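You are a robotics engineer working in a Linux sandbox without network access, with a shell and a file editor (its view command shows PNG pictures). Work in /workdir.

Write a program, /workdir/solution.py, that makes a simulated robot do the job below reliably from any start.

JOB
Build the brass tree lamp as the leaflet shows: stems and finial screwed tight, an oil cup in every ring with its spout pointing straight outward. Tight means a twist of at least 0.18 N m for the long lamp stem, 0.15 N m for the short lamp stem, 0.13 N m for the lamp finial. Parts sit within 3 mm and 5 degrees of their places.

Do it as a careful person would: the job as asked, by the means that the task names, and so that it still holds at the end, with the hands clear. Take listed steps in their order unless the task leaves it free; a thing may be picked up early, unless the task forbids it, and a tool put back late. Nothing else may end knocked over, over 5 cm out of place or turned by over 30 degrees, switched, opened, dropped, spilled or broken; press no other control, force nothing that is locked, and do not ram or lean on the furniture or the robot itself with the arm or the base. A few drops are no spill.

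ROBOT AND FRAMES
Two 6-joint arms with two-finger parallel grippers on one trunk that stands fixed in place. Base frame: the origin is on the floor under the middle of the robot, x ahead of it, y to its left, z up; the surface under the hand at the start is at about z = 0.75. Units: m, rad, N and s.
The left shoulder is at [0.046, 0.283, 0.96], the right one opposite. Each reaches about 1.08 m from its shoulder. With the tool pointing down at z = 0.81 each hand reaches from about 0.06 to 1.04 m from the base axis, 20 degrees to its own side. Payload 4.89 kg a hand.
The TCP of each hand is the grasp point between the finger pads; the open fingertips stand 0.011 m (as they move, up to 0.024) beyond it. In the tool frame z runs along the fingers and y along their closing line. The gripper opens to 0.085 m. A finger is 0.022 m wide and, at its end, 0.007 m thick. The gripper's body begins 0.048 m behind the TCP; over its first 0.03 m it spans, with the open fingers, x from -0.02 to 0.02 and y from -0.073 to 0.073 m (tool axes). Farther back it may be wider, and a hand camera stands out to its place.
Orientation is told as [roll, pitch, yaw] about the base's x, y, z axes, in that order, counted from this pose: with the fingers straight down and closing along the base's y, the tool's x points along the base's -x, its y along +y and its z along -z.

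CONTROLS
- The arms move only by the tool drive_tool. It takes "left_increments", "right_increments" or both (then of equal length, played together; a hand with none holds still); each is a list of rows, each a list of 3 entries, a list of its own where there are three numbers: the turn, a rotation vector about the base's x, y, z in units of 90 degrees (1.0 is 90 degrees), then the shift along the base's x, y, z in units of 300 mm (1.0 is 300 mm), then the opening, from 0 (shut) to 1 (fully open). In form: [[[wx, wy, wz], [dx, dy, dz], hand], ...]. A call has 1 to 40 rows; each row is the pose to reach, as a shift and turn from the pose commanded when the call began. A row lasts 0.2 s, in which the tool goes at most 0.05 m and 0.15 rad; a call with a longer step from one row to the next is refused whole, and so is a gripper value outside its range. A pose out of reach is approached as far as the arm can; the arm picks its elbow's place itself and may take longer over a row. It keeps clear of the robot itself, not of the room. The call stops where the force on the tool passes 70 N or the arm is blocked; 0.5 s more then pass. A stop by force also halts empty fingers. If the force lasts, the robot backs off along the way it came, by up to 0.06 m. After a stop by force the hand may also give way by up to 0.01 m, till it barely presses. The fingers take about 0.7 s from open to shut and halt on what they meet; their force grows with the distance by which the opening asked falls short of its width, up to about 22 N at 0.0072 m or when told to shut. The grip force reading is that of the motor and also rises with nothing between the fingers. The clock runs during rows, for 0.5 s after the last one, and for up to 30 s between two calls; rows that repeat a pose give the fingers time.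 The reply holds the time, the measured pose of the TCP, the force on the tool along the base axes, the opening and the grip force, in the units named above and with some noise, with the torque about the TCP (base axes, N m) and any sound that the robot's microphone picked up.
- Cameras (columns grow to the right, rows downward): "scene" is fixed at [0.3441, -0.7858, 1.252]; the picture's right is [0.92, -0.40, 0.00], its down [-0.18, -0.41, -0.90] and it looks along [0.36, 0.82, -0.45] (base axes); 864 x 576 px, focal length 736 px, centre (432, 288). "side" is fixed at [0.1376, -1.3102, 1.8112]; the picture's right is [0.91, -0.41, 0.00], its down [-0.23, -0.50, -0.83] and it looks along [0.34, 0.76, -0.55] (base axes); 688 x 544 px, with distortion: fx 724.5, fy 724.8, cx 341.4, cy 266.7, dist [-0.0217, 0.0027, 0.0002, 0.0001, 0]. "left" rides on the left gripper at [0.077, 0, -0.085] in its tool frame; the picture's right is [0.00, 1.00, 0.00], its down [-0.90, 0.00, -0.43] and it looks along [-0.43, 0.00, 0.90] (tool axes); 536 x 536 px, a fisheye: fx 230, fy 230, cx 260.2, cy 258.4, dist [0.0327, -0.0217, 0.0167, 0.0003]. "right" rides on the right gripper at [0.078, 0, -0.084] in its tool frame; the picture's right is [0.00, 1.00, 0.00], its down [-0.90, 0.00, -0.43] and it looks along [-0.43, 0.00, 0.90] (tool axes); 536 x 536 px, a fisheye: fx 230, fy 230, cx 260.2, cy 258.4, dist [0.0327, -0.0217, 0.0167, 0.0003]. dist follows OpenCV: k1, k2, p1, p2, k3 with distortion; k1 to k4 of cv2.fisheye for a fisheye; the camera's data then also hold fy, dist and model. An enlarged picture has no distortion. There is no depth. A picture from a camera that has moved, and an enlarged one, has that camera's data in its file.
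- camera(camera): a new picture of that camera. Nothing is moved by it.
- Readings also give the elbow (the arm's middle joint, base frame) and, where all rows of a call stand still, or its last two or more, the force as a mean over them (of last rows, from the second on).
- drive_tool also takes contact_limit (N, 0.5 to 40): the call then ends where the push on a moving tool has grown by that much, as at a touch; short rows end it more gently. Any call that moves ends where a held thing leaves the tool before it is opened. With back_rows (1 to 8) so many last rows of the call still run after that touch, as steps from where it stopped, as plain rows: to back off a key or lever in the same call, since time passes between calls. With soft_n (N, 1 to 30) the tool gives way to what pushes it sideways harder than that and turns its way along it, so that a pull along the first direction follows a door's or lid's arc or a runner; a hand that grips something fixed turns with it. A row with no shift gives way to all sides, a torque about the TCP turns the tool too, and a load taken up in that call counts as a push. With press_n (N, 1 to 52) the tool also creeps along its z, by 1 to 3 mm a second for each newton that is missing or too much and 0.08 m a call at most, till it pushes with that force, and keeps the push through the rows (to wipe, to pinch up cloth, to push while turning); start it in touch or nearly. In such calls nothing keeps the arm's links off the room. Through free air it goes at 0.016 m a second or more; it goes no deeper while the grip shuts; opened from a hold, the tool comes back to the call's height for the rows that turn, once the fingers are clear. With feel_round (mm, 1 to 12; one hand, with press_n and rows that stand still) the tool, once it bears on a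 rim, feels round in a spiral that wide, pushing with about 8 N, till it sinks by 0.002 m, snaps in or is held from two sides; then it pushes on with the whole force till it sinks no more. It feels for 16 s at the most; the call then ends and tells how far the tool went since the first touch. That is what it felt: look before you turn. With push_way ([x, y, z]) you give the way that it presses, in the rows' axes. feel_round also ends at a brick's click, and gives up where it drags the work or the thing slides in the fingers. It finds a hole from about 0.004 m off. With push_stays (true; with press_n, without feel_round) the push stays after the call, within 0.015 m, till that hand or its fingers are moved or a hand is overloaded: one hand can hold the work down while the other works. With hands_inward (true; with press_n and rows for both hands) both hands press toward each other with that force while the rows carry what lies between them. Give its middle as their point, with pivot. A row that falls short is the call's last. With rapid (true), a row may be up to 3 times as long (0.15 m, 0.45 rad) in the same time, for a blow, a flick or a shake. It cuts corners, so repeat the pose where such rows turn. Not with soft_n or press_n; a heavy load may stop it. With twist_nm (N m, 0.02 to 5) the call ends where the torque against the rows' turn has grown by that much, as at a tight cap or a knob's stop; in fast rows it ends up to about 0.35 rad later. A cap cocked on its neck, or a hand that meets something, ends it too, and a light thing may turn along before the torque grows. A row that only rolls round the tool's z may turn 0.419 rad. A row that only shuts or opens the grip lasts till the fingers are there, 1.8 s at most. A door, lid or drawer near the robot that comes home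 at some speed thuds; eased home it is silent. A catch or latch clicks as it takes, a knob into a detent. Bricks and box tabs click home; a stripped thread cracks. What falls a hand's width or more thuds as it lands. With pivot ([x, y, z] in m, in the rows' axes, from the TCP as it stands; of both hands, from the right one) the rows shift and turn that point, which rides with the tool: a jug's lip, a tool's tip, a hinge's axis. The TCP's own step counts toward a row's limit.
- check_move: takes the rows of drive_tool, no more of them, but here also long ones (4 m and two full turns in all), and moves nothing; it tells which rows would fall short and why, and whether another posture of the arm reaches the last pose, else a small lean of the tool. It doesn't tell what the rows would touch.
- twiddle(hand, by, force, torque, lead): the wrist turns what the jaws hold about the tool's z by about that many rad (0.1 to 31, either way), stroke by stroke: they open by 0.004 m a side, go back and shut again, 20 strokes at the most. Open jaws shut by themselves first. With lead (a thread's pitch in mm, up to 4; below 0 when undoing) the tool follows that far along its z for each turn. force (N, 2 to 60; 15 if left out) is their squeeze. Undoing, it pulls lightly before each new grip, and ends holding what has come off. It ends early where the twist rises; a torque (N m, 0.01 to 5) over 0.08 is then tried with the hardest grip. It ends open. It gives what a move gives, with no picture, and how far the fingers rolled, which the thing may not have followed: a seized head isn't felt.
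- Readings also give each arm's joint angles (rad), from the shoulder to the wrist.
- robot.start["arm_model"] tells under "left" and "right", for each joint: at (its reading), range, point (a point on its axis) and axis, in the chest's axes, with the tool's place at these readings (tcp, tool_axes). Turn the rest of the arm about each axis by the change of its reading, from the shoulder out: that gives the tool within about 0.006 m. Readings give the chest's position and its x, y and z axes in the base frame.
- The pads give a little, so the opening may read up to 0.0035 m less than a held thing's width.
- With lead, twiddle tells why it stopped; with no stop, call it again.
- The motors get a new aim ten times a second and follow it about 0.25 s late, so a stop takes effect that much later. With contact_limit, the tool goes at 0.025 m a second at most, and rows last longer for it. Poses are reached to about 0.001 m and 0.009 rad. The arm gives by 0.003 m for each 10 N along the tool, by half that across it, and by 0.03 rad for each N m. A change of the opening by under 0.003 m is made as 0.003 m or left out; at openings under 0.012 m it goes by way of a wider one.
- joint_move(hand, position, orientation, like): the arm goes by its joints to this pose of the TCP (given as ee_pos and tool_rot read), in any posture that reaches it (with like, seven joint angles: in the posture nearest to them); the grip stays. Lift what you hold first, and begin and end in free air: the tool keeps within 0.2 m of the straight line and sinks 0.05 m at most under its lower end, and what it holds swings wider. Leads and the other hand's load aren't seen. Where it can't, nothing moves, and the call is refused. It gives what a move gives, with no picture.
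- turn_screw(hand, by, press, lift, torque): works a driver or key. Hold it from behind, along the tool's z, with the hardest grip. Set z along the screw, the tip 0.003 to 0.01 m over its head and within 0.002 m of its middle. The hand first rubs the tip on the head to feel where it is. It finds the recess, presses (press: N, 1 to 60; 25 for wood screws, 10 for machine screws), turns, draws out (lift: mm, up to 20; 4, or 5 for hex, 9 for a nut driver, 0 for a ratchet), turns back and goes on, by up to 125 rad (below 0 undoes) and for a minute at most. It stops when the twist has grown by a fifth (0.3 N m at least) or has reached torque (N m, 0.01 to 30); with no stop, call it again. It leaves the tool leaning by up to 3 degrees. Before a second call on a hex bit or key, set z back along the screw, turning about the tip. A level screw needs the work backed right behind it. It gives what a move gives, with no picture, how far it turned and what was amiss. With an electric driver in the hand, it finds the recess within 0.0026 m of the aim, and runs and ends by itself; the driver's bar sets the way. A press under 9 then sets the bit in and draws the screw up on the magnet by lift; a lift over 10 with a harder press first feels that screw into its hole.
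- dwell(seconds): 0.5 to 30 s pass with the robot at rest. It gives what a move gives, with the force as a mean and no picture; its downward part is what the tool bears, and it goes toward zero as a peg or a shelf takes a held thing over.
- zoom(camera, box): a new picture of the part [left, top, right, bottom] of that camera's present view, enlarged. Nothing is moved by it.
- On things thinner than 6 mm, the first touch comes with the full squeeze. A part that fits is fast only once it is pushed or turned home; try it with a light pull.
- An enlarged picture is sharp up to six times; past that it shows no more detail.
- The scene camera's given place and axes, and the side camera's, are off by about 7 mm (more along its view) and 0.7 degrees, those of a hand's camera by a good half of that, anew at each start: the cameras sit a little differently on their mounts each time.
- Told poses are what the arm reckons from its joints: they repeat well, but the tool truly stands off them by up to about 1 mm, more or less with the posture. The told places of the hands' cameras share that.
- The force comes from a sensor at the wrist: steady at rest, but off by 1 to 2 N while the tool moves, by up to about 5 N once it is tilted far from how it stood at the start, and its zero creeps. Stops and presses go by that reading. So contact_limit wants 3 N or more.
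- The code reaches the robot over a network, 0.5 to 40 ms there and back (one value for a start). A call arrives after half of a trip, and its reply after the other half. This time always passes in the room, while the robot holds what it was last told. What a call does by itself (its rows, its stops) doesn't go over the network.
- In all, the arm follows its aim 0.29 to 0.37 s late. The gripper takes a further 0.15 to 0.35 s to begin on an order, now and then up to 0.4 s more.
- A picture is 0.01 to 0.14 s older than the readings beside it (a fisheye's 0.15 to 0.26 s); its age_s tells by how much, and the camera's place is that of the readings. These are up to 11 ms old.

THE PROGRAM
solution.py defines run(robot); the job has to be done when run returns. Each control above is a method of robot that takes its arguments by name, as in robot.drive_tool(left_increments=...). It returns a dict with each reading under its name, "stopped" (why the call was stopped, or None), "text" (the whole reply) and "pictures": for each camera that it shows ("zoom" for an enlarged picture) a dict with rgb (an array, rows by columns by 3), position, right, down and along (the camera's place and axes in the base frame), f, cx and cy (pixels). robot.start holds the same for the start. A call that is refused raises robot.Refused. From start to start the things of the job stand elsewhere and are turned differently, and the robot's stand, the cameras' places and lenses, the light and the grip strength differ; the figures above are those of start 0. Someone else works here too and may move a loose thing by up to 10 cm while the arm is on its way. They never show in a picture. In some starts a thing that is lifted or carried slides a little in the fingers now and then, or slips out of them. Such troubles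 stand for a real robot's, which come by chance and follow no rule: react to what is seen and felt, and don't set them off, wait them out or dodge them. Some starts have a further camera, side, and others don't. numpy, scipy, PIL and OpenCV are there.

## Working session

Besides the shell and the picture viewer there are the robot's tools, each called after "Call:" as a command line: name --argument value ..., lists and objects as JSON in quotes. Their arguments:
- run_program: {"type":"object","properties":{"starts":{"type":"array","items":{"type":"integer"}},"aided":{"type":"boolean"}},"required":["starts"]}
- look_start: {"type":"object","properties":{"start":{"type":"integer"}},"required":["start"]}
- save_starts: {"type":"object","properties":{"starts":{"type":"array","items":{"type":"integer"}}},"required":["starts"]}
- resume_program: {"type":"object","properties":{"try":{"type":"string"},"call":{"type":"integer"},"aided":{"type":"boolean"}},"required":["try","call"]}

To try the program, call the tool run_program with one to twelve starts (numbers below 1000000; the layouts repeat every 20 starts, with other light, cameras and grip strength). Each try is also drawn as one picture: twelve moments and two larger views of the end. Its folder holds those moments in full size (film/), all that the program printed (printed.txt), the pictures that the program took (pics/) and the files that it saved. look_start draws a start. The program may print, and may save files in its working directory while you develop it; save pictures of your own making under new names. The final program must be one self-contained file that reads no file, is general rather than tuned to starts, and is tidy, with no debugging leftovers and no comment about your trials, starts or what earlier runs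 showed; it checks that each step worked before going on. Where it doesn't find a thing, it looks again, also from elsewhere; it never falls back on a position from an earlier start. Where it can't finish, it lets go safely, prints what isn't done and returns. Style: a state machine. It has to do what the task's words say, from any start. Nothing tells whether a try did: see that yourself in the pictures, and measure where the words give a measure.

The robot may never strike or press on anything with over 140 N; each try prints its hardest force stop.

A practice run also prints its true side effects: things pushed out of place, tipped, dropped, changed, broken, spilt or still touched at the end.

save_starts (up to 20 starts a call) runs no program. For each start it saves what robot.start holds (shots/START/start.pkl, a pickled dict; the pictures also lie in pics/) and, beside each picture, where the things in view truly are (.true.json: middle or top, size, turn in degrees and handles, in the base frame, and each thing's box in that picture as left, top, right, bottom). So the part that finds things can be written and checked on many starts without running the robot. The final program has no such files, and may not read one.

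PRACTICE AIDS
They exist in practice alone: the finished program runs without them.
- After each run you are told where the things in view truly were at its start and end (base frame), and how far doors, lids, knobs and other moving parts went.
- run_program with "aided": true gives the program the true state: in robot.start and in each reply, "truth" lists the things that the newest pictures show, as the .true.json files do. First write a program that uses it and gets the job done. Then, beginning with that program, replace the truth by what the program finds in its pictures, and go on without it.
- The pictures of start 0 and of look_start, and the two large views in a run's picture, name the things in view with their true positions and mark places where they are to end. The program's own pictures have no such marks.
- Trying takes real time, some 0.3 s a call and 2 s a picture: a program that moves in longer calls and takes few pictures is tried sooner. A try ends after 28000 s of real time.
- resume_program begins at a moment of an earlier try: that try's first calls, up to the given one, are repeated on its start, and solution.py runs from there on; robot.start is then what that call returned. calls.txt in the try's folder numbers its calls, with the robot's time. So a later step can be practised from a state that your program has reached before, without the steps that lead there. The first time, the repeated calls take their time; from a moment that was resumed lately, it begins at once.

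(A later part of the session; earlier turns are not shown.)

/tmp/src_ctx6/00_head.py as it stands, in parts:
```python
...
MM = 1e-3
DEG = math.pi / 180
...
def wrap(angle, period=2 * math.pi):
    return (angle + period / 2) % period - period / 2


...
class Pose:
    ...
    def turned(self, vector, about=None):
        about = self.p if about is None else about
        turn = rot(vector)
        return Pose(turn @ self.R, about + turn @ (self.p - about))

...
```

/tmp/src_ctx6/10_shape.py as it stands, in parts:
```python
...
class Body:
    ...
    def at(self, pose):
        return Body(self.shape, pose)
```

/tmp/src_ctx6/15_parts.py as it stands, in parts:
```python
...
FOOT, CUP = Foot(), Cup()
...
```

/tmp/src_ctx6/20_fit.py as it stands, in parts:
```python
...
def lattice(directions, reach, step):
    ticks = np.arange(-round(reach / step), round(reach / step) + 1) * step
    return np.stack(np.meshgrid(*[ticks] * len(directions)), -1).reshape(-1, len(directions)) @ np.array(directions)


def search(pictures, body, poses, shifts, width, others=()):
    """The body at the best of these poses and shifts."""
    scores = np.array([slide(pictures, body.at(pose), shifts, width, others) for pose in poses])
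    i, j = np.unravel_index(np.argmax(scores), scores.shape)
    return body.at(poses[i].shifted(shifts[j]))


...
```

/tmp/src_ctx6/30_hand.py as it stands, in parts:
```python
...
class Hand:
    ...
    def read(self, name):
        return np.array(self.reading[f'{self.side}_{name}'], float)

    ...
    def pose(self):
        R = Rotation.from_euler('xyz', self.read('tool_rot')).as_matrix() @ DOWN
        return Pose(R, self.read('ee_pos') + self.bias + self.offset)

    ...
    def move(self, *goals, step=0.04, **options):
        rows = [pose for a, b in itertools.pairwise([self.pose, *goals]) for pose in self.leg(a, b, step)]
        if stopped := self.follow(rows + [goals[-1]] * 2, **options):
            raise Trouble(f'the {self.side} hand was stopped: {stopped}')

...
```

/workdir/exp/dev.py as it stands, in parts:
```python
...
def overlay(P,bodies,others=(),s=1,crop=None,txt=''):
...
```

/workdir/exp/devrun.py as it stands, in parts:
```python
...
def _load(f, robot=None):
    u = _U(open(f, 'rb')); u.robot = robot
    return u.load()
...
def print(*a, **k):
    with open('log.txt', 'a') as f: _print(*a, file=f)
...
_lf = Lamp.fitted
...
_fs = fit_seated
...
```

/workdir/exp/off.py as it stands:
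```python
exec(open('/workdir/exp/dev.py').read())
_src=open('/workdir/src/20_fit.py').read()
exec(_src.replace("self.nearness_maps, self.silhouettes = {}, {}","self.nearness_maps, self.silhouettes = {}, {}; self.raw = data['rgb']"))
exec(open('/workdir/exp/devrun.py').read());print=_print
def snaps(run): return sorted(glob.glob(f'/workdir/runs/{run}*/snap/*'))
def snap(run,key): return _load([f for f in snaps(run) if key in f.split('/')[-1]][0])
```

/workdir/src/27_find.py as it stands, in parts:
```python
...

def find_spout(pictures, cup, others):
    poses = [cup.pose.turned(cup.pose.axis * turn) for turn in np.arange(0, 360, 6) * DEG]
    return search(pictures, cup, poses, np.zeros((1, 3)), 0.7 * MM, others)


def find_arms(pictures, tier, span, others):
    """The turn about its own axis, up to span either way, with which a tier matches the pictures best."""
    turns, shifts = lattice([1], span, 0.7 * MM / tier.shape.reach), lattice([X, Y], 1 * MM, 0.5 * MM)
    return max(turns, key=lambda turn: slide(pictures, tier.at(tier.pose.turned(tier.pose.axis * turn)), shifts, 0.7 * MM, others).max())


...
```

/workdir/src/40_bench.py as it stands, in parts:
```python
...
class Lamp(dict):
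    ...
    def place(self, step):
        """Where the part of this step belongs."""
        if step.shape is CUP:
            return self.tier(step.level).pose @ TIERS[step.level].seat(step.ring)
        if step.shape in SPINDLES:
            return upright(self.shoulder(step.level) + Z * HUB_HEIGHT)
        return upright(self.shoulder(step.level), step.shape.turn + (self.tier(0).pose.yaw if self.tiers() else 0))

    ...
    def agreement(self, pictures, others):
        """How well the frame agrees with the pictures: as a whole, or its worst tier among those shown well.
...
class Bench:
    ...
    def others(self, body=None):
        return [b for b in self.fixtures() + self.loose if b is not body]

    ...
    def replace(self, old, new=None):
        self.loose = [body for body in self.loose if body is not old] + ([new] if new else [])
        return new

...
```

```bash
cd /workdir && python3 - <<'E'
p='src/27_find.py'
s=open(p).read()
old=s[s.index('def find_spout('):s.index('def find_arms(')]
new='''def find_spout(pictures, cup, others):
    """The cup turned about its own axis as the pictures show it: sought all round, then finely."""
    for turns, shifts in ((np.arange(0, 360, 6), np.zeros((1, 3))), (np.arange(-9, 10, 1.5), lattice([X, Y], 1 * MM, 0.5 * MM))):
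        cup = search(pictures, cup, [cup.pose.turned(cup.pose.axis * turn * DEG) for turn in turns], shifts, 0.7 * MM, others)
    return cup


'''
open(p,'w').write(s.replace(old,new))
E
cat > exp/s3.py <<'E'
exec(open('/workdir/exp/off.py').read())
def rel(r,ref): return (r.pose.p-ref.p)[2]/MM, wrap(r.pose.yaw-ref.yaw)/DEG, np.linalg.norm((r.pose.p-ref.p)[:2])/MM
ims=[]
for run,keys in (('030_start3141',[(0,0),(0,4),(2,0)]),('030_start3010',[(0,5),(1,2),(2,1)]),('028_start2136',[(2,2)])):
  for f in [x for x in snaps(run) if x.endswith('check.pkl')]:
    job,_,n0=_load(f); step=job.move.step
    if step.shape is not CUP or (step.level,step.ring) not in keys: continue
    pics=_load(f[:-3]+'pics')[:1]; b=job.bench
    b.lamp=_lf(b.lamp,pics,b.loose); L=b.lamp
    pl=L.place(step); oth=b.others(L[step]); body=L[step].at(pl)
    sp=[rel(find_spout(pics,body.at(pl.turned(Z*t*DEG)),oth),pl)[1] for t in (0,2,4)]
    n=_fs(pics,body,oth)
    print(run[-4:],n0,step.level,step.ring,'spout',np.round(sp,1),'| new z%.1f t%.1f a%.1f'%rel(n,pl),'agr %.2f'%agreement(pics,n,oth),flush=True)
    if agreement(pics,n,oth)<0.8: ims.append(cv2.resize(overlay(pics[0],[n],oth),(520,520)))
cv2.imwrite('v/s3.png',np.hstack(ims)[...,::-1])
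E
python3 exp/s3.py
```

```text
3141 138 0 0 spout [-1.5 -1.  -2. ] | new z0.5 t-0.5 a1.4 agr 0.94
3141 207 0 4 spout [1.5 0.5 1. ] | new z0.5 t-0.2 a0.7 agr 0.93
3141 428 2 0 spout [ 0.  -1.  -0.5] | new z0.4 t-0.1 a0.7 agr 0.96
3141 451 2 0 spout [ 0.  -1.  -0.5] | new z0.3 t-0.0 a0.4 agr 0.96
3010 254 0 5 spout [0.  0.5 1. ] | new z0.5 t0.1 a0.7 agr 0.85
3010 412 1 2 spout [0.  0.5 1. ] | new z-0.0 t0.0 a0.7 agr 0.87
3010 578 2 1 spout [1.5 0.5 1. ] | new z0.6 t0.4 a1.0 agr 0.94
2136 533 2 2 spout [ 0.  -1.  -0.5] | new z-0.1 t-0.7 a0.8 agr 0.77
```

View /workdir/v/s3.png

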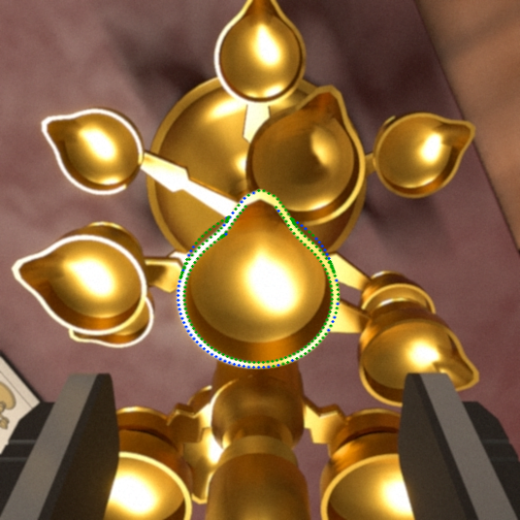

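```bash
cd /workdir && ls && wc -l src/*.py && cat src/60_job.py
```

```text
__pycache__
build.sh
exp
mont.py
pics
runs
shots
solution.py
src
start0
v
   101 src/00_head.py
    89 src/10_shape.py
   118 src/15_parts.py
   255 src/20_fit.py
    33 src/25_calibrate.py
   203 src/27_find.py
    82 src/28_stray.py
   224 src/30_hand.py
   246 src/40_bench.py
   284 src/45_plan.py
   191 src/50_look.py
   363 src/60_job.py
  2189 total


# ---------------------------------------------------------------- the job

class Job(Station):
    """The state machine. Each state does one thing, checks it, and returns the next state."""
    MOST_TROUBLES, MOST_MOVES, MOST_DEAD_ENDS, MOST_SETBACKS = 40, 100, 3, 3
    STROKE = 3.0

    def __init__(self, robot):
        super().__init__(robot)
        self.move = self.last_seen = None
        self.troubles = self.moves = self.dead_ends = self.tries = self.setbacks = 0
        self.lost = collections.Counter()
        self.inspected = self.lamp_in_doubt = self.load_in_doubt = False

    def run(self, state):
        while state:
            try:
                state = state()
            except Trouble as trouble:
                print(f'{state.__name__}: {trouble}')
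                self.troubles += 1
                state = self.recover if self.troubles < self.MOST_TROUBLES else self.finish

    def look_round(self):
        """Finds the leaflet, the mat and the foot in wide views from high up."""
        bench, pictures = self.bench, []
        bench.unseen = 0.28
        for hand in self.hands:
            place = 0.74 - 0.03 * (self.troubles % 4), math.copysign(0.12 + 0.04 * (self.troubles % 3), hand.arm.base[1]), 1.12
            self.travel(hand, Pose(DOWN, place).turned(-0.3 * Y))
            pictures.append(hand.picture(np.array([0.76, 0, bench.level]), 0.3))
        corners = (0.4, -0.65), (1.15, 0.65)
        bench.leaflet = find_leaflet(Plan(pictures, *corners, bench.level))
        plan = Plan(pictures, *corners, bench.level, [bench.leaflet])
        bench.mat = find_mat(plan)
        for foot in plan.candidates(FOOT, FOOT.rests[0], 1):
            bench.lamp[FOOT_STEP], bench.unseen = foot, 0.115
            return self.survey
        raise Trouble('the lamp foot was not seen')

    def survey(self):
        """Calibrates each hand's camera on the foot and finds the parts."""
        bench, pictures = self.bench, []
        for hand in self.hands[::-1]:
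            known = bench.lamp.foot
            hand.mount, foot = calibrate(self.look_around(hand, known.pose(Z * 0.04), 0.09, CALIBRATION_VIEWS), known)
            if pictures and np.linalg.norm(known.pose.p - foot.pose.p) < 4 * MM:
                hand.offset = hand.offset + known.pose.p - foot.pose.p
            else:
                bench.lamp[FOOT_STEP], bench.level = foot, foot.pose.p[2]
            for point in self.lookouts(hand):
                pictures += self.look_down(hand, point, 0.39, 0.21)
        bench.leaflet = fit_leaflet(pictures, upright((*bench.leaflet.pose.p[:2], bench.level), bench.leaflet.pose.yaw))
        bench.mat = find_mat(self.plan_of(pictures, bench.fixtures()))
        bench.loose = self.plan_of(pictures, bench.fixtures()).find(bench.missing(), BELIEVABLE)
        self.note_bare_places(pictures)
        bench.unseen = 0.0
        return self.choose

    def choose(self):
        """Plans the next move."""
        bench, self.tries, self.setbacks = self.bench, 0, 0
        self.lost &= bench.missing()
        if self.moves >= self.MOST_MOVES or self.dead_ends >= self.MOST_DEAD_ENDS:
            return self.finish
        if bench.missing() - self.lost:
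            return self.search
        if self.lamp_in_doubt:
            return self.inspect
        step = next((step for step in STEPS if step not in bench.lamp), None)
        if step is None:
            return self.finish if self.inspected else self.inspect
        self.move, self.moves = Planner(bench, self.hands).next_move(step), self.moves + 1
        if self.move:
            return self.approach
        self.dead_ends += 1
        self.lost.clear()
        for body in [body for body in bench.loose if body.shape is step.shape]:
            self.last_seen = body.middle
            self.review(pictures := self.look_closely(body.middle))
            bench.replace(body)
            self.pick_out(pictures, body.middle)
        raise Trouble(f'no way was found to bring the {describe(step)}')

    def search(self):
        """Looks for missing parts: where one was last seen, about the lamp, and then all over the table."""
        bench, self.bench.tried_spots = self.bench, []
        points = [point for hand in self.hands for point in self.lookouts(hand)]
        points += [np.array([bench.mat[0][0] - 0.15, y, bench.level]) for y in np.linspace(*bench.mat[:, 1], 4)]
        first = points[0] if self.last_seen is None else self.last_seen
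        looks = [functools.partial(self.look_over, point)
                 for point in [first, *sorted(points, key=lambda point: np.linalg.norm(point - first))]]
        near_lamp = np.linalg.norm((first - bench.lamp.foot.pose.p)[:2]) < LAMP_RADIUS + 0.02
        looks.insert(0 if near_lamp else 1, self.look_over_lamp)
        for look in looks:
            look()
            if not bench.missing() - self.lost:
                return self.choose
        self.lost = bench.missing()
        raise Trouble('not found: ' + ', '.join(shape.name for shape in self.lost))

    def approach(self):
        """Goes over the part and looks at it closely."""
        hand, body, grip = self.move[:3]
        hand.asked, self.inspected, self.last_seen = grip.opening, False, body.middle
        self.bench.failed_grips.append(body.pose @ grip.tool)
        self.travel(hand, above(body.pose @ grip.tool, HOVER, grip.way))
        self.bench.failed_grips.pop()
        pictures, others = [hand.picture(body.middle, body.shape.radius + 15 * MM)], self.bench.others(body)
        seen = fit_resting(pictures, body, others, 8 * MM)
        if merit(pictures, seen, others) < 0.55:
            self.bench.failed_grips.append(body.pose @ grip.tool)
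            self.bench.replace(body)
            raise Trouble(f'the {body.shape.name} is not where it was')
        self.move = self.move._replace(body=self.bench.replace(body, seen))
        turn = np.linalg.norm(rotvec(seen.pose.R @ body.pose.R.T))
        return self.grasp if np.linalg.norm(seen.middle - body.middle) < 4 * MM and turn < 8 * DEG else self.choose

    def grasp(self):
        """Goes down and closes on the part."""
        hand, body, grip = self.move[:3]
        tool, hold = body.pose @ grip.tool, grip.hold
        self.bench.failed_grips.append(tool)
        if hand.feel_to((above(tool, HOVER - 5 * MM, grip.way), 2 * MM), (above(tool, 10 * MM, grip.way), 5 * MM), (tool, 2.5 * MM)):
            raise Trouble(f'the fingers touched something on their way to the {body.shape.name}')
        hand.set_opening(0)
        if not hold.width - 4 * MM < hand.opening < grip.width + 2 * MM:
            raise Trouble(f'the fingers did not close on the {body.shape.name}')
        inside = hand.pose.inv() @ body.pose
        share = np.clip((hand.opening + 1.3 * MM - hold.width) / (grip.width - hold.width + 0.1 * MM), 0, 1)
        aside = share * grip.tool.inv()(Z * hold.height)[1]
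        hand.load = body.at(inside.shifted(Y * (aside - inside(Z * hold.height)[1])))
        self.bench.replace(body)
        self.bench.failed_grips.pop()
        return self.drag if self.move.dragged else self.lift

    def drag(self):
        """Pulls the part over the mat to its goal, or till it meets something."""
        self.load_in_doubt = self.move.hand.feel_to((self.tool_at(1 * MM), 3 * MM), limit=8.0)
        return self.release

    def lift(self):
        """Lifts the part off."""
        self.move.hand.move(above(self.move.hand.pose, HOVER, self.move.grip.way), step=0.02)
        return self.carry

    def goal(self):
        """Where the part is to go."""
        goal, step = self.move.goal, self.move.step
        if step is None:
            return goal
        if step.shape in SPINDLES:
            return upright(self.bench.lamp.place(step).p, goal.yaw)
        return min(self.bench.lamp.places(step), key=lambda place: abs(wrap(place.yaw - goal.yaw)))

    def tool_at(self, height):
        """The tool's pose that has the held part so high above its goal."""
        return above(self.goal() @ self.move.hand.load.pose.inv(), height)

    def carry(self):
        """Takes the part over its goal."""
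        self.travel(self.move.hand, self.tool_at(45 * MM))
        return self.aim

    def aim(self):
        """Sees how the part sits in the fingers and where the lamp stands."""
        hand, step, others = self.move.hand, self.move.step, self.bench.others()
        if not hand.gripping:
            raise Trouble('the part has left the fingers')
        picture = hand.picture((hand.held.middle + self.goal().p) / 2, max(hand.load.shape.radius + 0.03, 0.08))
        held = fit_held(picture, hand.held, others)
        self.load_in_doubt = agreement([picture], held, others) < 0.35
        if not self.load_in_doubt:
            hand.load = held.at(picture.tool.inv() @ held.pose)
        if step and self.load_in_doubt:
            raise Trouble(f'the {held.shape.name} was not seen well in the fingers')
        if step and step.shape in SPINDLES and hand.load.pose.tilt < math.pi - 2.5 * DEG:
            raise Trouble(f'the {held.shape.name} is askew in the fingers')
        if step and not self.check_lamp([picture], [held]):
            self.lamp_in_doubt = True
            raise Trouble('the lamp does not look as it should')
        if step and step.shape in SPINDLES and not self.check_top_tier():
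            raise Trouble(f'the {TIERS[step.level].name} has been turned')
        return self.lower if np.linalg.norm(self.tool_at(45 * MM).p - hand.pose.p) < 15 * MM else self.carry

    def lower(self):
        """Lowers the part till it rests at its goal, or a spindle on the start of the thread."""
        hand, step = self.move.hand, self.move.step
        if step is None:
            entry = 30 * MM * self.load_in_doubt
        elif step.shape is CUP:
            entry = RING_HEIGHT - RING_FLOOR
        else:
            entry = (self.bench.lamp.stud_top(step.level) - self.goal().p)[2]
        hand.settle(self.tool_at(entry + 10 * MM))
        hand.feel_to((self.tool_at(entry + 4 * MM), 3 * MM), (self.tool_at(-1.5 * MM), 1.2 * MM))
        short, threaded = (hand.held.pose.p - self.goal().p)[2], step and step.shape in SPINDLES
        if not hand.gripping:
            raise Trouble('the part has left the fingers')
        if short < (entry if threaded else 5 * MM) - 2.5 * MM:
            return self.screw if threaded else self.release
        self.tries += 1
        if step is None and (self.load_in_doubt or self.tries >= 2):
            self.load_in_doubt = True
            return self.release
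        hand.move(self.tool_at(45 * MM), step=0.02)
        if self.tries >= 3:
            self.lamp_in_doubt = True
            raise Trouble(f'the {hand.load.shape.name} does not go down')
        return self.aim

    def let_go(self):
        """Notes the part at its goal; one that may topple or roll there has to be found anew."""
        hand, body, step = self.move.hand, self.move.body.at(self.goal()), self.move.step
        hand.load, self.last_seen = None, body.middle
        if step:
            self.bench.lamp[step] = body
        elif standing(body) and not self.load_in_doubt:
            self.bench.replace(None, body)

    def centre_on_spindle(self, roll):
        """Sets the open fingers squarely round the spindle that is on the lamp."""
        hand, grip, step = self.move.hand, self.move.grip, self.move.step
        hand.set_opening(grip.opening)
        hand.settle(hand.arm.posed(self.bench.lamp.place(step)(grip.tool.p), -Z, roll))

    def screw(self):
        """Runs the spindle down its thread, to a little short of its seat."""
        hand, spindle = self.move.hand, self.move.step.shape
        self.let_go()
        left = 2 * math.pi * spindle.turns - 0.7 * self.STROKE
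        while left > 0.5 and not hand.call('twiddle', hand=hand.side, by=min(left, 31), force=10, lead=spindle.pitch, torque=0.08):
            left -= max(1.0, hand.reading['fingers rolled'])
            self.centre_on_spindle(hand.arm.roll(hand.pose))
        return self.seat

    def seat(self):
        """Turns the spindle slowly till it meets its seat."""
        hand, pitch = self.move.hand, self.move.step.shape.pitch * MM
        for _ in range(16):
            self.centre_on_spindle(self.STROKE / 2)
            hand.set_opening(0)
            stroke = [hand.pose.turned(-Z * turn).shifted(-Z * turn * pitch / (2 * math.pi))
                      for turn in np.linspace(0, self.STROKE, 61)[1:]]
            if hand.follow(stroke, twist_nm=0.06):
                return self.tighten
        return self.unscrew

    def tighten(self):
        """Turns the spindle on, a little at a time, till the wrist reads more than the twist that counts as tight.

        The pads' hold on the round band comes and goes as they slip, so the twist is also read after short steps.
        """
        hand, spindle = self.move.hand, self.move.step.shape
        for attempt in range(12):
            enough = spindle.twist + max(0.09 - 0.02 * attempt, 0.04)
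            self.centre_on_spindle(0)
            if 'torque asked' in (hand.call('twiddle', hand=hand.side, by=0.3, force=60, lead=spindle.pitch, torque=enough) or ''):
                return self.release
            self.centre_on_spindle(0)
            hand.wait(1.0)
            zero = hand.read('torque')[2]
            hand.set_opening(0)
            for _ in range(7):
                hand.follow([hand.pose.turned(-Z * turn) for turn in (0.045, 0.09)])
                if hand.read('torque')[2] - zero > enough:
                    return self.release
        return self.unscrew

    def unscrew(self):
        """Takes off a spindle that hasn't come down tight on its seat, to begin with it anew."""
        hand, grip, step = self.move.hand, self.move.grip, self.move.step
        tool = hand.arm.posed(self.bench.lamp[step].pose(grip.tool.p), -Z, 0)
        hand.set_opening(grip.opening)
        self.travel(hand, above(tool))
        hand.feel_to((tool, 3 * MM))
        for _ in range(5):
            hand.call('twiddle', hand=hand.side, by=-31, force=40, lead=-step.shape.pitch)
            if hand.opening < grip.width + 1 * MM:
                hand.asked, hand.load = 0, self.bench.lamp.pop(step).at(grip.tool.inv())
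                self.rise(hand)
                raise Trouble(f'the {step.shape.name} did not come tight on its seat')
            self.centre_on_spindle(hand.arm.roll(hand.pose))
        self.bench.flaws.append(f'the {step.shape.name} is not tight on its seat')
        return self.finish

    def release(self):
        """Lets go and lifts the hand clear."""
        hand = self.move.hand
        hand.set_opening(self.move.grip.opening)
        self.let_go()
        self.rise(hand)
        return self.check if self.move.step else self.choose

    def check(self):
        """Sees that the part sits on the lamp as it should."""
        bench, hand, step = self.bench, self.move.hand, self.move.step
        place = bench.lamp[step].pose.p
        pictures = [hand.picture(place, 0.07 if step.shape is CUP else TIERS[step.level].radius + 0.02)]
        if step.shape in SPINDLES:
            pictures += self.look_aslant(hand, place, 0.24, 0.12, 2, np.linspace(-1, 1, 5))
        fits = self.check_lamp(pictures) or self.check_lamp(self.look_at_lamp())
        if step.shape in TIERS:
            if not fits:
                del bench.lamp[step]
            elif self.check_top_tier():
                return self.choose
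        elif self.check_part(pictures, step):
            return self.choose
        elif step in bench.lamp:
            return self.unscrew
        raise Trouble(f'the {describe(step)} does not sit as it should')

    def inspect(self):
        """Looks the whole lamp over."""
        self.look_over_lamp()
        self.inspected, self.lamp_in_doubt = True, False
        return self.choose

    def free(self, hand):
        """Opens a shut hand, after lowering what it still holds till that rests on something."""
        if hand.load and hand.gripping:
            hand.feel_to((above(hand.pose, TABLE_HEIGHT - hand.pose.p[2]), 4 * MM))
        if hand.load:
            hand.load, self.last_seen = None, hand.pose.p
        if hand.asked == 0:
            hand.set_opening(hand.opening + 12 * MM)

    def recover(self):
        """Frees the hands, so that the job can go on from what is on the table."""
        self.setbacks += 1
        for hand in self.hands:
            if hand.load:
                hand.wait(1.0)
            if not (hand.load and hand.gripping) or self.setbacks > self.MOST_SETBACKS:
                self.free(hand)
            if self.room(hand).gap(hand.pose) < 8 * MM:
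                self.rise(hand)
            if hand.load:
                self.move, self.tries = Planner(self.bench, self.hands).putting_down(hand), 0
                return self.carry
        return self.look_round if self.bench.unseen else self.choose

    def finish(self):
        """Sets down what is still held, takes the hands clear, and tells what isn't done."""
        for hand in self.hands:
            with contextlib.suppress(Trouble):
                self.free(hand)
                if self.room(hand).gap(hand.pose) < TRAVEL_GAP:
                    self.rise(hand)
                self.park(hand)
        lamp = self.bench.lamp
        undone = self.bench.flaws + [f'the {describe(step)} is not in its place'
                                     for step in STEPS if not lamp.holds(lamp.get(step), step, share=1)]
        print('Not done: ' + '; '.join(undone) + '.' if undone else 'The lamp is built.')
        return None


def run(robot):
    job = Job(robot)
    job.run(job.look_round)
```

```bash
cd /workdir && cat src/50_look.py
```

```text
# ---------------------------------------------------------------- moving about and looking

CALIBRATION_VIEWS = [(0.34, 0, 0.05, 0), (0.25, -1.9, 0.35, 0), (0.27, -0.9, 0.95, 0.5), (0.23, 0, 0.6, 0),
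                     (0.27, 0.9, 0.95, 0.5), (0.25, 1.9, 0.35, 0), (0.22, 2.7, 0.15, 0)]


class Station:
    """The two hands at the table: takes them from place to place and keeps the bench up to date."""

    def __init__(self, robot):
        self.hands = [Hand(robot, 'left'), Hand(robot, 'right')]
        self.bench = Bench()

    def room(self, hand):
        return Room(self.bench, hand.arm, hand.opening if hand.load else max(hand.opening, hand.asked), hand.load)

    def go(self, hand, goal):
        """Takes the hand to the goal; slowly, if there is only a narrow way."""
        for margin, step in ((TRAVEL_GAP, 0.04), (4 * MM, 0.015)):
            if legs := self.room(hand).route(hand.pose, goal, margin):
                return hand.move(*legs, step=step)
        raise Trouble(f'no clear way was found for the {hand.side} hand')

    def park(self, hand):
        rest = Pose(DOWN, (0.45, hand.arm.base[1] * 1.07, 1.08))
        if np.linalg.norm(hand.pose.p - rest.p) > 0.02:
            self.go(hand, rest)

    def rise(self, hand):
        hand.move(self.room(hand).retreat(hand.pose, HOVER), step=0.02)

    def travel(self, hand, goal):
        for other in self.hands:
            if other is not hand:
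                self.park(other)
        self.go(hand, goal)

    def nearest_hand(self, point):
        return min(self.hands, key=lambda hand: np.linalg.norm(point - hand.arm.base))

    def can_pose(self, hand, pose):
        return hand.arm.slack(pose) > 8 * MM and self.room(hand).gap(pose) > TRAVEL_GAP

    def look(self, hand, point, radius, poses):
        """A list with a picture of the point from the first of these poses that the hand can take, if any."""
        for pose in poses:
            if self.can_pose(hand, pose) and self.room(hand).route(hand.pose, pose):
                self.travel(hand, pose)
                return [hand.picture(point, radius)]
        return []

    def look_around(self, hand, point, radius, views):
        """Pictures of the point, each from a distance, a side counted from the robot's, a slant and a lean."""
        home = bearing(hand.arm.base - point)
        return [picture for distance, side, slant, lean in views
                for picture in self.look(hand, point, radius, [hand.eye_on(point, distance, home + side, slant, lean)])]

    def look_down(self, hand, point, distance, radius, side=0.0):
        """A list with a picture of the point from as nearly overhead as the hand can get."""
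        home, outward = bearing(hand.arm.base - point), math.copysign(2.2, hand.arm.base[1])
        poses = (hand.eye_on(point, distance, home + turn, 0).shifted(back * heading(home))
                 for back in np.arange(0, 0.3, 0.02) for turn in (side, outward))
        return self.look(hand, point, radius, poses)

    def look_aslant(self, hand, point, distance, radius, count, sides=np.linspace(-2.4, 2.4, 17)):
        """Pictures of the point from so many sides, far apart, and with nothing in the way if that can be had."""
        home, cloud = bearing(hand.arm.base - point), self.bench.cloud().data
        poses = [hand.eye_on(point, distance, home + side, 0.9, 0.45) for side in sides]
        poses = [pose for pose in poses if self.can_pose(hand, pose)]
        eyes = [pose(hand.mount.p) for pose in poses]
        clear = [pose for pose, eye in zip(poses, eyes)
                 if segment_distance(cloud, point + 0.5 * radius * unit(eye - point), eye) > 8 * MM]
        poses = clear if len(clear) > count else poses
        chosen = np.unique(np.linspace(0, len(poses) - 1, min(count, len(poses))).round().astype(int))
        return [picture for k in chosen for picture in self.look(hand, point, radius, [poses[k]])]

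    def look_closely(self, point):
        hand = self.nearest_hand(point)
        return self.look_aslant(hand, point, 0.23, 0.09, 3) + self.look_down(hand, point, 0.25, 0.09)

    def look_at_lamp(self):
        """Pictures of the whole lamp from both sides, from the front and from above."""
        foot, top = self.bench.lamp.foot.pose.p, max(body.skin[:, 2].max() for body in self.bench.lamp.values())
        point, pictures = np.array([*foot[:2], 0.3 * foot[2] + 0.7 * top]), []
        for hand in self.hands:
            pictures += self.look_aslant(hand, point, 0.3, 0.17, 2, np.sign(-hand.arm.base[1]) * np.linspace(0, 1.8, 7))
        return pictures + self.look_down(hand, point, top - point[2] + 0.19, 0.13)

    def lookouts(self, hand):
        """Points that cover the hand's half of the mat."""
        (near, right), (_, left) = self.bench.mat
        across = np.linspace((left + right) / 2, left if hand.side == 'left' else right, 12)[[2, 7, 11]]
        return [np.array([near + x, y, self.bench.level]) for x, row in ((0.11, across), (0.36, across[::-1])) for y in row]

    def plan_of(self, pictures, screens):
        return Plan(pictures, self.bench.mat[0] - (0.25, 0.1), self.bench.mat[1] + 0.1, self.bench.level, screens)

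    def review(self, pictures):
        """Corrects the loose parts that the pictures show to have shifted, and forgets those that are gone."""
        bench, plan = self.bench, self.plan_of(pictures, self.bench.fixtures())
        for body in list(bench.loose):
            views, others = plan.views_of(body), bench.others(body)
            if views and merit(views, body, others) < CONVINCING:
                seen = fit_resting(views, body, others, 6 * MM)
                if merit(views, seen, others) > CONVINCING:
                    bench.replace(body, seen)
                elif likeness(views, body, others) < 0.5:
                    bench.replace(body)

    def pick_out(self, pictures, point):
        """Adds the missing parts that these pictures of the point show, however they lie."""
        bench = self.bench
        bench.loose += self.plan_of(pictures, bench.others()).find(bench.missing(), CONVINCING)
        while bench.missing() and (body := Stray(pictures, point, bench.others(), bench.floor).find(bench.missing())):
            bench.loose.append(body)

    def look_over(self, point):
        """Looks down on the table round the point, and closely at the brass there that isn't accounted for."""
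        bench = self.bench
        pictures = self.look_down(self.nearest_hand(point), np.array([*point[:2], bench.level]), 0.33, 0.2)
        self.review(pictures)
        for _ in range(3):
            spots = [lump.middle for lump in self.plan_of(pictures, bench.others()).candidates(CUP, CUP.rests[0], 9)]
            spots = [spot for spot in spots if all(np.linalg.norm(spot - tried) > 0.04 for tried in bench.tried_spots)]
            if bench.missing() and spots:
                bench.tried_spots.append(spots[0])
                self.review(close := self.look_closely(spots[0]))
                self.pick_out(close, spots[0])

    def note_bare_places(self, pictures):
        """Notes the pegs, and where things can be put down. A standing spindle may hide a peg."""
        bench = self.bench
        plan = self.plan_of(pictures, bench.others())
        bench.specks = (find_specks(plan, bench.mat),)
        spots = plan.points[::5, ::5][within(plan.points[::5, ::5], bench.mat, 0.04)]
        for body in bench.loose:
            if body.shape in SPINDLES:
                spots = spots[np.linalg.norm((spots - body.middle)[:, :2], axis=1) > 0.04]
        bench.bare = spots

    def check_lamp(self, pictures, held=()):
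        """Fits the lamp to the pictures, seeking it farther afield if it isn't where it was. Returns whether it fits."""
        known, others = self.bench.lamp, [*held, *self.bench.loose]
        for reach in (0, 6 * MM, 0.11):
            lamp = known.sought(pictures, reach, others) if reach else known.fitted(pictures, others)
            if lamp.agreement(pictures, others) > 0.45:
                self.bench.lamp = lamp
                return True
        return False

    def check_top_tier(self):
        """Whether the top tier is turned as the leaflet shows. If not, it counts as a loose part again."""
        lamp = self.bench.lamp
        step = lamp.tiers()[-1]
        if not (good := lamp.holds(lamp[step], step)):
            self.bench.replace(None, lamp.pop(step))
        return good

    def seated(self, pictures, step):
        """The cup or spindle of this step as the pictures show it on the lamp, or None."""
        lamp = self.bench.lamp
        others = self.bench.others(lamp[step])
        seen = fit_seated(pictures, lamp[step].at(lamp.place(step)), others)
        return seen if agreement(pictures, seen, others) > 0.4 else None

    def check_part(self, pictures, step):
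        """Whether a cup or spindle sits in its place, after a closer look if it doesn't seem to.

        A cup that sits badly counts as a loose part again; a part that isn't there counts as missing.
        """
        bench, seen = self.bench, self.seated(pictures, step)
        if not bench.lamp.holds(seen, step):
            self.check_lamp(pictures := self.look_closely(bench.lamp.place(step)(12 * MM * Z)))
            seen = self.seated(pictures, step)
        bench.lamp[step], good = seen, bench.lamp.holds(seen, step)
        if not seen or (not good and step.shape is CUP):
            bench.replace(None, bench.lamp.pop(step))
        return good

    def look_over_lamp(self):
        """Checks the lamp and every cup on it, and looks on and under it for what is missing."""
        bench, pictures = self.bench, self.look_at_lamp()
        self.check_lamp(pictures)
        self.review(pictures)
        self.pick_out(pictures, bench.lamp.stud_top(0))
        bench.adopt_cups()
        for step in [step for step in bench.lamp if step.shape is CUP]:
            if not self.check_part(pictures, step):
                self.pick_out(pictures, bench.lamp.stud_top(0))
```

```bash
cd /workdir && cat src/45_plan.py
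```

```text
# ---------------------------------------------------------------- planning a move

Grip = collections.namedtuple('Grip', 'hold tool width opening way')
Grip.__doc__ = """A hold, the tool's pose in the part's frame, the part's width between the pads, the opening with which
the fingers come and go, and the direction in which the part is lifted off."""
Move = collections.namedtuple('Move', 'hand body grip goal step dragged', defaults=[False])
Move.__doc__ = 'A part to be carried or dragged to a goal: on the lamp for this step, or on the mat if step is None.'
HOVER, LEAST_GAP, GOOD_GAP = 55 * MM, 1.5 * MM, 6 * MM
LAMP_RADIUS = TIERS[0].reach + 29 * MM
UPRIGHT, TIPPED = np.eye(3), rot(-Y * 78 * DEG)


class Take:
    """A hand with a grip, and the cost of the two."""

    def __init__(self, cost, hand, grip):
        self.cost, self.hand, self.grip = cost, hand, grip


def standing(body):
    return body.pose.tilt < 20 * DEG


def grip_axes(body, firm):
    """The tool's axes in the part's frame, closing across the part's axis, the fingers pointing more or less down."""
    up = body.pose.R[2]
    level = bearing(up) if abs(up[2]) < 0.95 else 0.0
    most = 180 if not firm else 30 if body.shape is CUP else 0
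    for turn in level + np.arange(0, 360, 10 if firm else 15) * DEG:
        if abs(up @ heading(turn + math.pi / 2)) < 0.52:
            for pitch in np.arange(-most, min(most + 1, 180), 15 if firm else 7.5) * DEG:
                if up @ (R := rot(Z * turn) @ rot(Y * pitch) @ DOWN)[:, 2] < -math.cos(61 * DEG):
                    yield R


def grips(body, hold, firm):
    """Tool poses for taking a body, each with its grips and their costs. Only firm ones are good enough to set it on the lamp."""
    up = body.pose.R[2]
    headroom = body.pose(Z * hold.height)[2] - body.skin[:, 2].min() - 2.5 * MM - ARM_THICKNESS * (body.shape in TIERS)
    for R in grip_axes(body, firm):
        across = body.shape.vertices @ R[:, 1] if body.shape is CUP else np.array([-0.5, 0.5]) * hold.width
        width, (edge, slope, plunge) = np.ptp(across), up @ R
        if firm and width > hold.width + 0.5 * MM:
            continue
        for aside, depth in ((0, hold.depth), (0, 4 * MM), (8 * MM * np.clip(-3 * edge, -1, 1), 3 * MM)):
            dip = (PAD_WIDTH / 2 - abs(aside)) * abs(edge) - depth * plunge + (width / 2 + 7 * MM) * abs(slope)
            if dip < headroom:
                break
        pinch = np.array([aside, -(across.min() + across.max()) / 2, fingertip(width) - depth])
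        tool = Pose(R, Z * hold.height - R @ pinch + up * np.clip(dip - headroom, 0, 2.5 * MM))
        cost = 2 * abs(slope) + 2 * math.acos(min(1, -plunge)) * standing(body)
        cost += math.asin(min(1, abs(R[0, 1]))) * (body.shape is CUP)
        ways = [Z] if firm or plunge < -0.9 else [Z, -body.pose.R @ R[:, 2]]
        spares = [hold.spare] if abs(slope) > 0.3 else sorted({hold.spare, 7 * MM}, reverse=True)
        yield tool, [(cost + 0.5 * i + 0.4 * j, Grip(hold, tool, width, width + spare, way))
                     for i, way in enumerate(ways) for j, spare in enumerate(spares)]


def above(pose, height=HOVER, way=Z):
    return pose.shifted(way * height)


def cheapest(options, rate):
    """The option with the least cost plus rating, or None. Ratings aren't negative and are dear to work out."""
    least, chosen = math.inf, None
    for cost, option in sorted(options, key=lambda pair: pair[0]):
        if cost >= least - 0.15:
            break
        if (total := cost + rate(option)) < least:
            least, chosen = total, option
    return chosen


def strain(hand, tool):
    """The cost of a long reach and of a wrist near the end of its range; inf out of reach."""
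    slack = min(hand.arm.slack(tool), hand.arm.slack(above(tool)))
    if slack < 4 * MM:
        return math.inf
    return 0.005 / (slack + 0.01) + 0.5 * abs(tool.p[1] - hand.arm.base[1]) + 0.03 * hand.arm.roll(tool) ** 2


def slant(R):
    """The cost of a tool that leans far or closes on a slope where it lets go."""
    lean = angle_between(R[:, 2], -Z)
    return 2 * max(0.0, lean - 45 * DEG) + abs(R[2, 1]) if lean < 70 * DEG and abs(R[2, 1]) < 0.52 else math.inf


class Planner:
    """Chooses hands, grips and places for the table as it is known now. Costs are inf for what can't be done."""

    def __init__(self, bench, hands):
        self.bench, self.hands = bench, hands
        self.takes, self.taking = functools.cache(self.takes), functools.cache(self.taking)

    def supposing(self, lamp=None, old=None, new=None):
        """A planner for the table as it would be with another lamp, or with an old body replaced by a new one."""
        bench = copy.copy(self.bench)
        bench.lamp = lamp or bench.lamp
        bench.replace(old, new)
        return Planner(bench, self.hands)

    def access(self, hand, body, tool, opening, way=Z):
        """The cost of crowding where the hand comes down to this pose, leaving the body out."""
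        room, hover = Room(self.bench, hand.arm, opening, without=body), above(tool, HOVER, way)
        if room.gap(tool) < LEAST_GAP or room.gap(hover) < GOOD_GAP or not room.passes(hover, tool, lambda pose: LEAST_GAP):
            return math.inf
        return 2 * max(0.0, 1 - room.near(tool, room.boxes) / GOOD_GAP)

    def takes(self, body, firm=False, hold=None):
        """Costs, hands and grips within reach of the body."""
        takes = []
        for (tool, variants), hand in itertools.product(grips(body, hold or body.shape.hold, firm), self.hands):
            if (effort := strain(hand, body.pose @ tool)) < math.inf:
                takes += [Take(cost + effort, hand, grip) for cost, grip in variants]
        return sorted(takes, key=lambda take: take.cost)

    def taking(self, body, take):
        """The cost of crowding in taking the body this way and lifting it."""
        hand, grip = take.hand, take.grip
        if hand.load:
            return 0.0
        tool = body.pose @ grip.tool
        cost = self.access(hand, body, tool, grip.opening, grip.way)
        cost += sum(np.linalg.norm(tool.p - failed.p) < 0.02 and np.linalg.norm(rotvec(tool.R @ failed.R.T)) < 0.25
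                    for failed in self.bench.failed_grips)
        if cost == math.inf:
            return cost
        laden = Room(self.bench, hand.arm, grip.width, body.at(grip.tool.inv()), body)
        lifted = (above(tool, height, grip.way) for height in (0.03, HOVER))
        return cost if laden.passes(*lifted, lambda pose: 3 * MM) else math.inf

    def best_move(self, body, takes, goals, step=None, useful=lambda goal: True):
        """The cheapest move of the body to one of the goals."""
        def rate(option):
            take, goal = option
            cost = self.taking(body, take)
            if cost < math.inf:
                cost += self.access(take.hand, body, goal @ take.grip.tool, take.grip.opening)
            return cost if cost < math.inf and useful(goal) else math.inf

        options = []
        for take, goal in itertools.product(takes, goals):
            tool = goal @ take.grip.tool
            options.append((take.cost + slant(tool.R) + strain(take.hand, tool), (take, goal)))
        best = cheapest(options, rate)
        return best and Move(best[0].hand, body, best[0].grip, best[1], step)

    def mounting(self, body, step):
        """A move that takes the body straight to its place on the lamp."""
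        if not standing(body):
            return None
        places = self.bench.lamp.places(step)
        if step.shape in SPINDLES:
            places = [places[0].turned(Z * turn) for turn in np.arange(0, 360, 60) * DEG]
        return self.best_move(body, self.takes(body, True), places, step)

    def spots(self, body, radius):
        """Free places for the body, well away from the lamp, the roomiest and handiest first."""
        (spots, room), axis = self.bench.free_spots(body), self.bench.lamp.foot.pose.p
        room, away = room - radius, np.linalg.norm(spots - axis, axis=1) - radius - LAMP_RADIUS
        costs = (np.linalg.norm(spots - body.middle, axis=1) + np.abs(spots[:, 0] - axis[0] + 0.05)
                 + 8 * np.maximum(0.05 - room, 0) + 8 * np.maximum(0.06 - away, 0))
        chosen = []
        for k in np.argsort(costs):
            if room[k] > 12 * MM and away[k] > 25 * MM and all(np.linalg.norm(spots[k] - spot) > 0.06 for spot in chosen):
                chosen.append(spots[k])
        return chosen

    def shifting(self, body, R, useful=None, takes=None):
        """A move that sets the body down on the mat, turned like R but for its yaw.

        useful(planner, body) tells whether the body will be of use where it then is.
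        """
        @functools.cache
        def of_use(goal):
            moved = body.at(goal)
            return not useful or useful(self.supposing(old=body, new=moved), moved)

        rated = sorted(((take.cost + slant(R @ take.grip.tool.R), take) for take in takes or self.takes(body)),
                       key=lambda pair: pair[0])
        takes = list(itertools.islice((take for cost, take in rated if cost < math.inf and self.taking(body, take) < math.inf), 80))
        rest = resting(body.shape, R)
        radius = np.linalg.norm(rest(body.shape.vertices)[:, :2], axis=1).max()
        for spot in self.spots(body, radius)[:12] if takes else ():
            goals = [upright(spot, turn) @ rest for turn in np.arange(0, 360, 45) * DEG]
            alike = R is UPRIGHT and body.shape is not CUP
            if move := self.best_move(body, takes, goals, useful=lambda goal: of_use(goals[0] if alike else goal)):
                return move
        return None

    def staging(self, body, step):
        """A move that stands the body where a hand can take it on to the lamp."""
        return self.shifting(body, UPRIGHT, lambda planner, moved: planner.mounting(moved, step))

    def tipping(self, body):
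        """A move that lays an overturned cup on its side, from where it can be stood up."""
        return self.shifting(body, TIPPED) if body.shape is CUP and body.pose.tilt > 100 * DEG else None

    def turning(self, body):
        """A move that puts a lying part down as it lies, but where it can be stood up or tipped."""
        return None if standing(body) else self.shifting(
            body, body.pose.R, lambda planner, moved: planner.shifting(moved, UPRIGHT) or planner.tipping(moved))

    def clearing(self, body):
        """A move that takes the body out of the way."""
        return self.shifting(body, UPRIGHT) or self.tipping(body) or self.turning(body)

    def can_take(self, body):
        return any(self.taking(body, take) < math.inf for take in self.takes(body))

    def pulls(self, body):
        """Straight shifts over the mat that take the body clear of its neighbours, those to the most room first."""
        cloud, skin, pulls = self.bench.cloud(body), body.skin[::3], []
        for reach, way in itertools.product((0.04, 0.08), np.arange(0, 360, 30) * DEG):
            along = np.arange(0, reach + 1 * MM, 4 * MM)
            points = skin + np.outer(along, heading(way))[:, None]
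            gaps = cloud.query(points, distance_upper_bound=0.03)[0].min(1).clip(0, 0.03)
            on_mat = within(points[-1], self.bench.mat).all() and skin[:, 2].min() > self.bench.level - 4 * MM
            if on_mat and (gaps > np.minimum(gaps[0] - 1 * MM + 0.15 * along, 3 * MM)).all():
                pulls.append((0.1 * reach - gaps[-1], reach * heading(way)))
        return [shift for _, shift in sorted(pulls, key=lambda pull: pull[0])]

    def dragging(self, body):
        """A move that pulls a hemmed-in body over the mat, to where it can be taken."""
        def reaching(planner, pose, take):
            return planner.access(take.hand, None, pose @ take.grip.tool, take.grip.opening, take.grip.way)

        if self.can_take(body):
            return None
        rated = [(take.cost + reaching(self, body.pose, take), take)
                 for hold in (body.shape.hold, *body.shape.end_holds) for take in self.takes(body, False, hold)]
        takes = [take for cost, take in sorted(rated, key=lambda pair: pair[0]) if cost < math.inf]
        for shift in self.pulls(body) if takes else ():
            moved = body.at(body.pose.shifted(shift))
            later = self.supposing(old=body, new=moved)
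            for take in takes if later.can_take(moved) else ():
                room, tool = Room(self.bench, take.hand.arm, take.grip.opening, without=body), body.pose @ take.grip.tool
                if room.passes(tool, tool.shifted(shift), lambda pose: LEAST_GAP) and reaching(later, moved.pose, take) < math.inf:
                    return Move(take.hand, body, take.grip, moved.pose, None, dragged=True)
        return None

    def freeing(self, body):
        """Moves that make room to take the body; None for those that turn out not to work."""
        around = cKDTree(body.skin)
        neighbours = [other for other in self.bench.loose if other is not body and around.query(other.skin)[0].min() < 25 * MM]
        yield from map(self.clearing, neighbours)
        yield from map(self.dragging, [body, *neighbours])

    def putting_down(self, hand):
        """A move that sets down what the hand holds."""
        body, width = hand.held, max(hand.opening, hand.load.shape.hold.width)
        takes = [Take(0.0, hand, Grip(body.shape.hold, hand.load.pose.inv(), width, width + 10 * MM, Z))]
        for move in filter(None, (self.shifting(body, R, takes=takes) for R in (UPRIGHT, body.pose.R))):
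            return move
        raise Trouble(f'no place was found to put the {body.shape.name} down')

    def shut_in(self):
        """The loose parts that the finished lamp would leave no room to take from above."""
        later = self.supposing(self.bench.lamp.finished())
        return [body for body in self.bench.loose if self.from_axis(body) < 0.2 and not any(
            take.grip.way is Z and later.taking(body, take) < 1 for take in self.takes(body, standing(body)))]

    def from_axis(self, body):
        return np.linalg.norm((body.skin - self.bench.lamp.foot.pose.p)[:, :2], axis=1).min()

    def moves(self, step):
        """What could be done toward the step, the most direct first; None for what turns out not to work."""
        shut_in = self.shut_in()
        for body in shut_in:
            yield body.shape is step.shape and self.mounting(body, step) or self.clearing(body)
        for body in shut_in:
            yield from self.freeing(body)
        parts = sorted((body for body in self.bench.loose if body.shape is step.shape), key=self.from_axis)
        yield from (self.mounting(body, step) for body in parts)
        yield from (self.staging(body, step) for body in parts)
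        yield from map(self.tipping, parts)
        yield from map(self.turning, parts)
        for body in parts:
            yield from self.freeing(body)

    def next_move(self, step):
        return next(filter(None, self.moves(step)), None)
```

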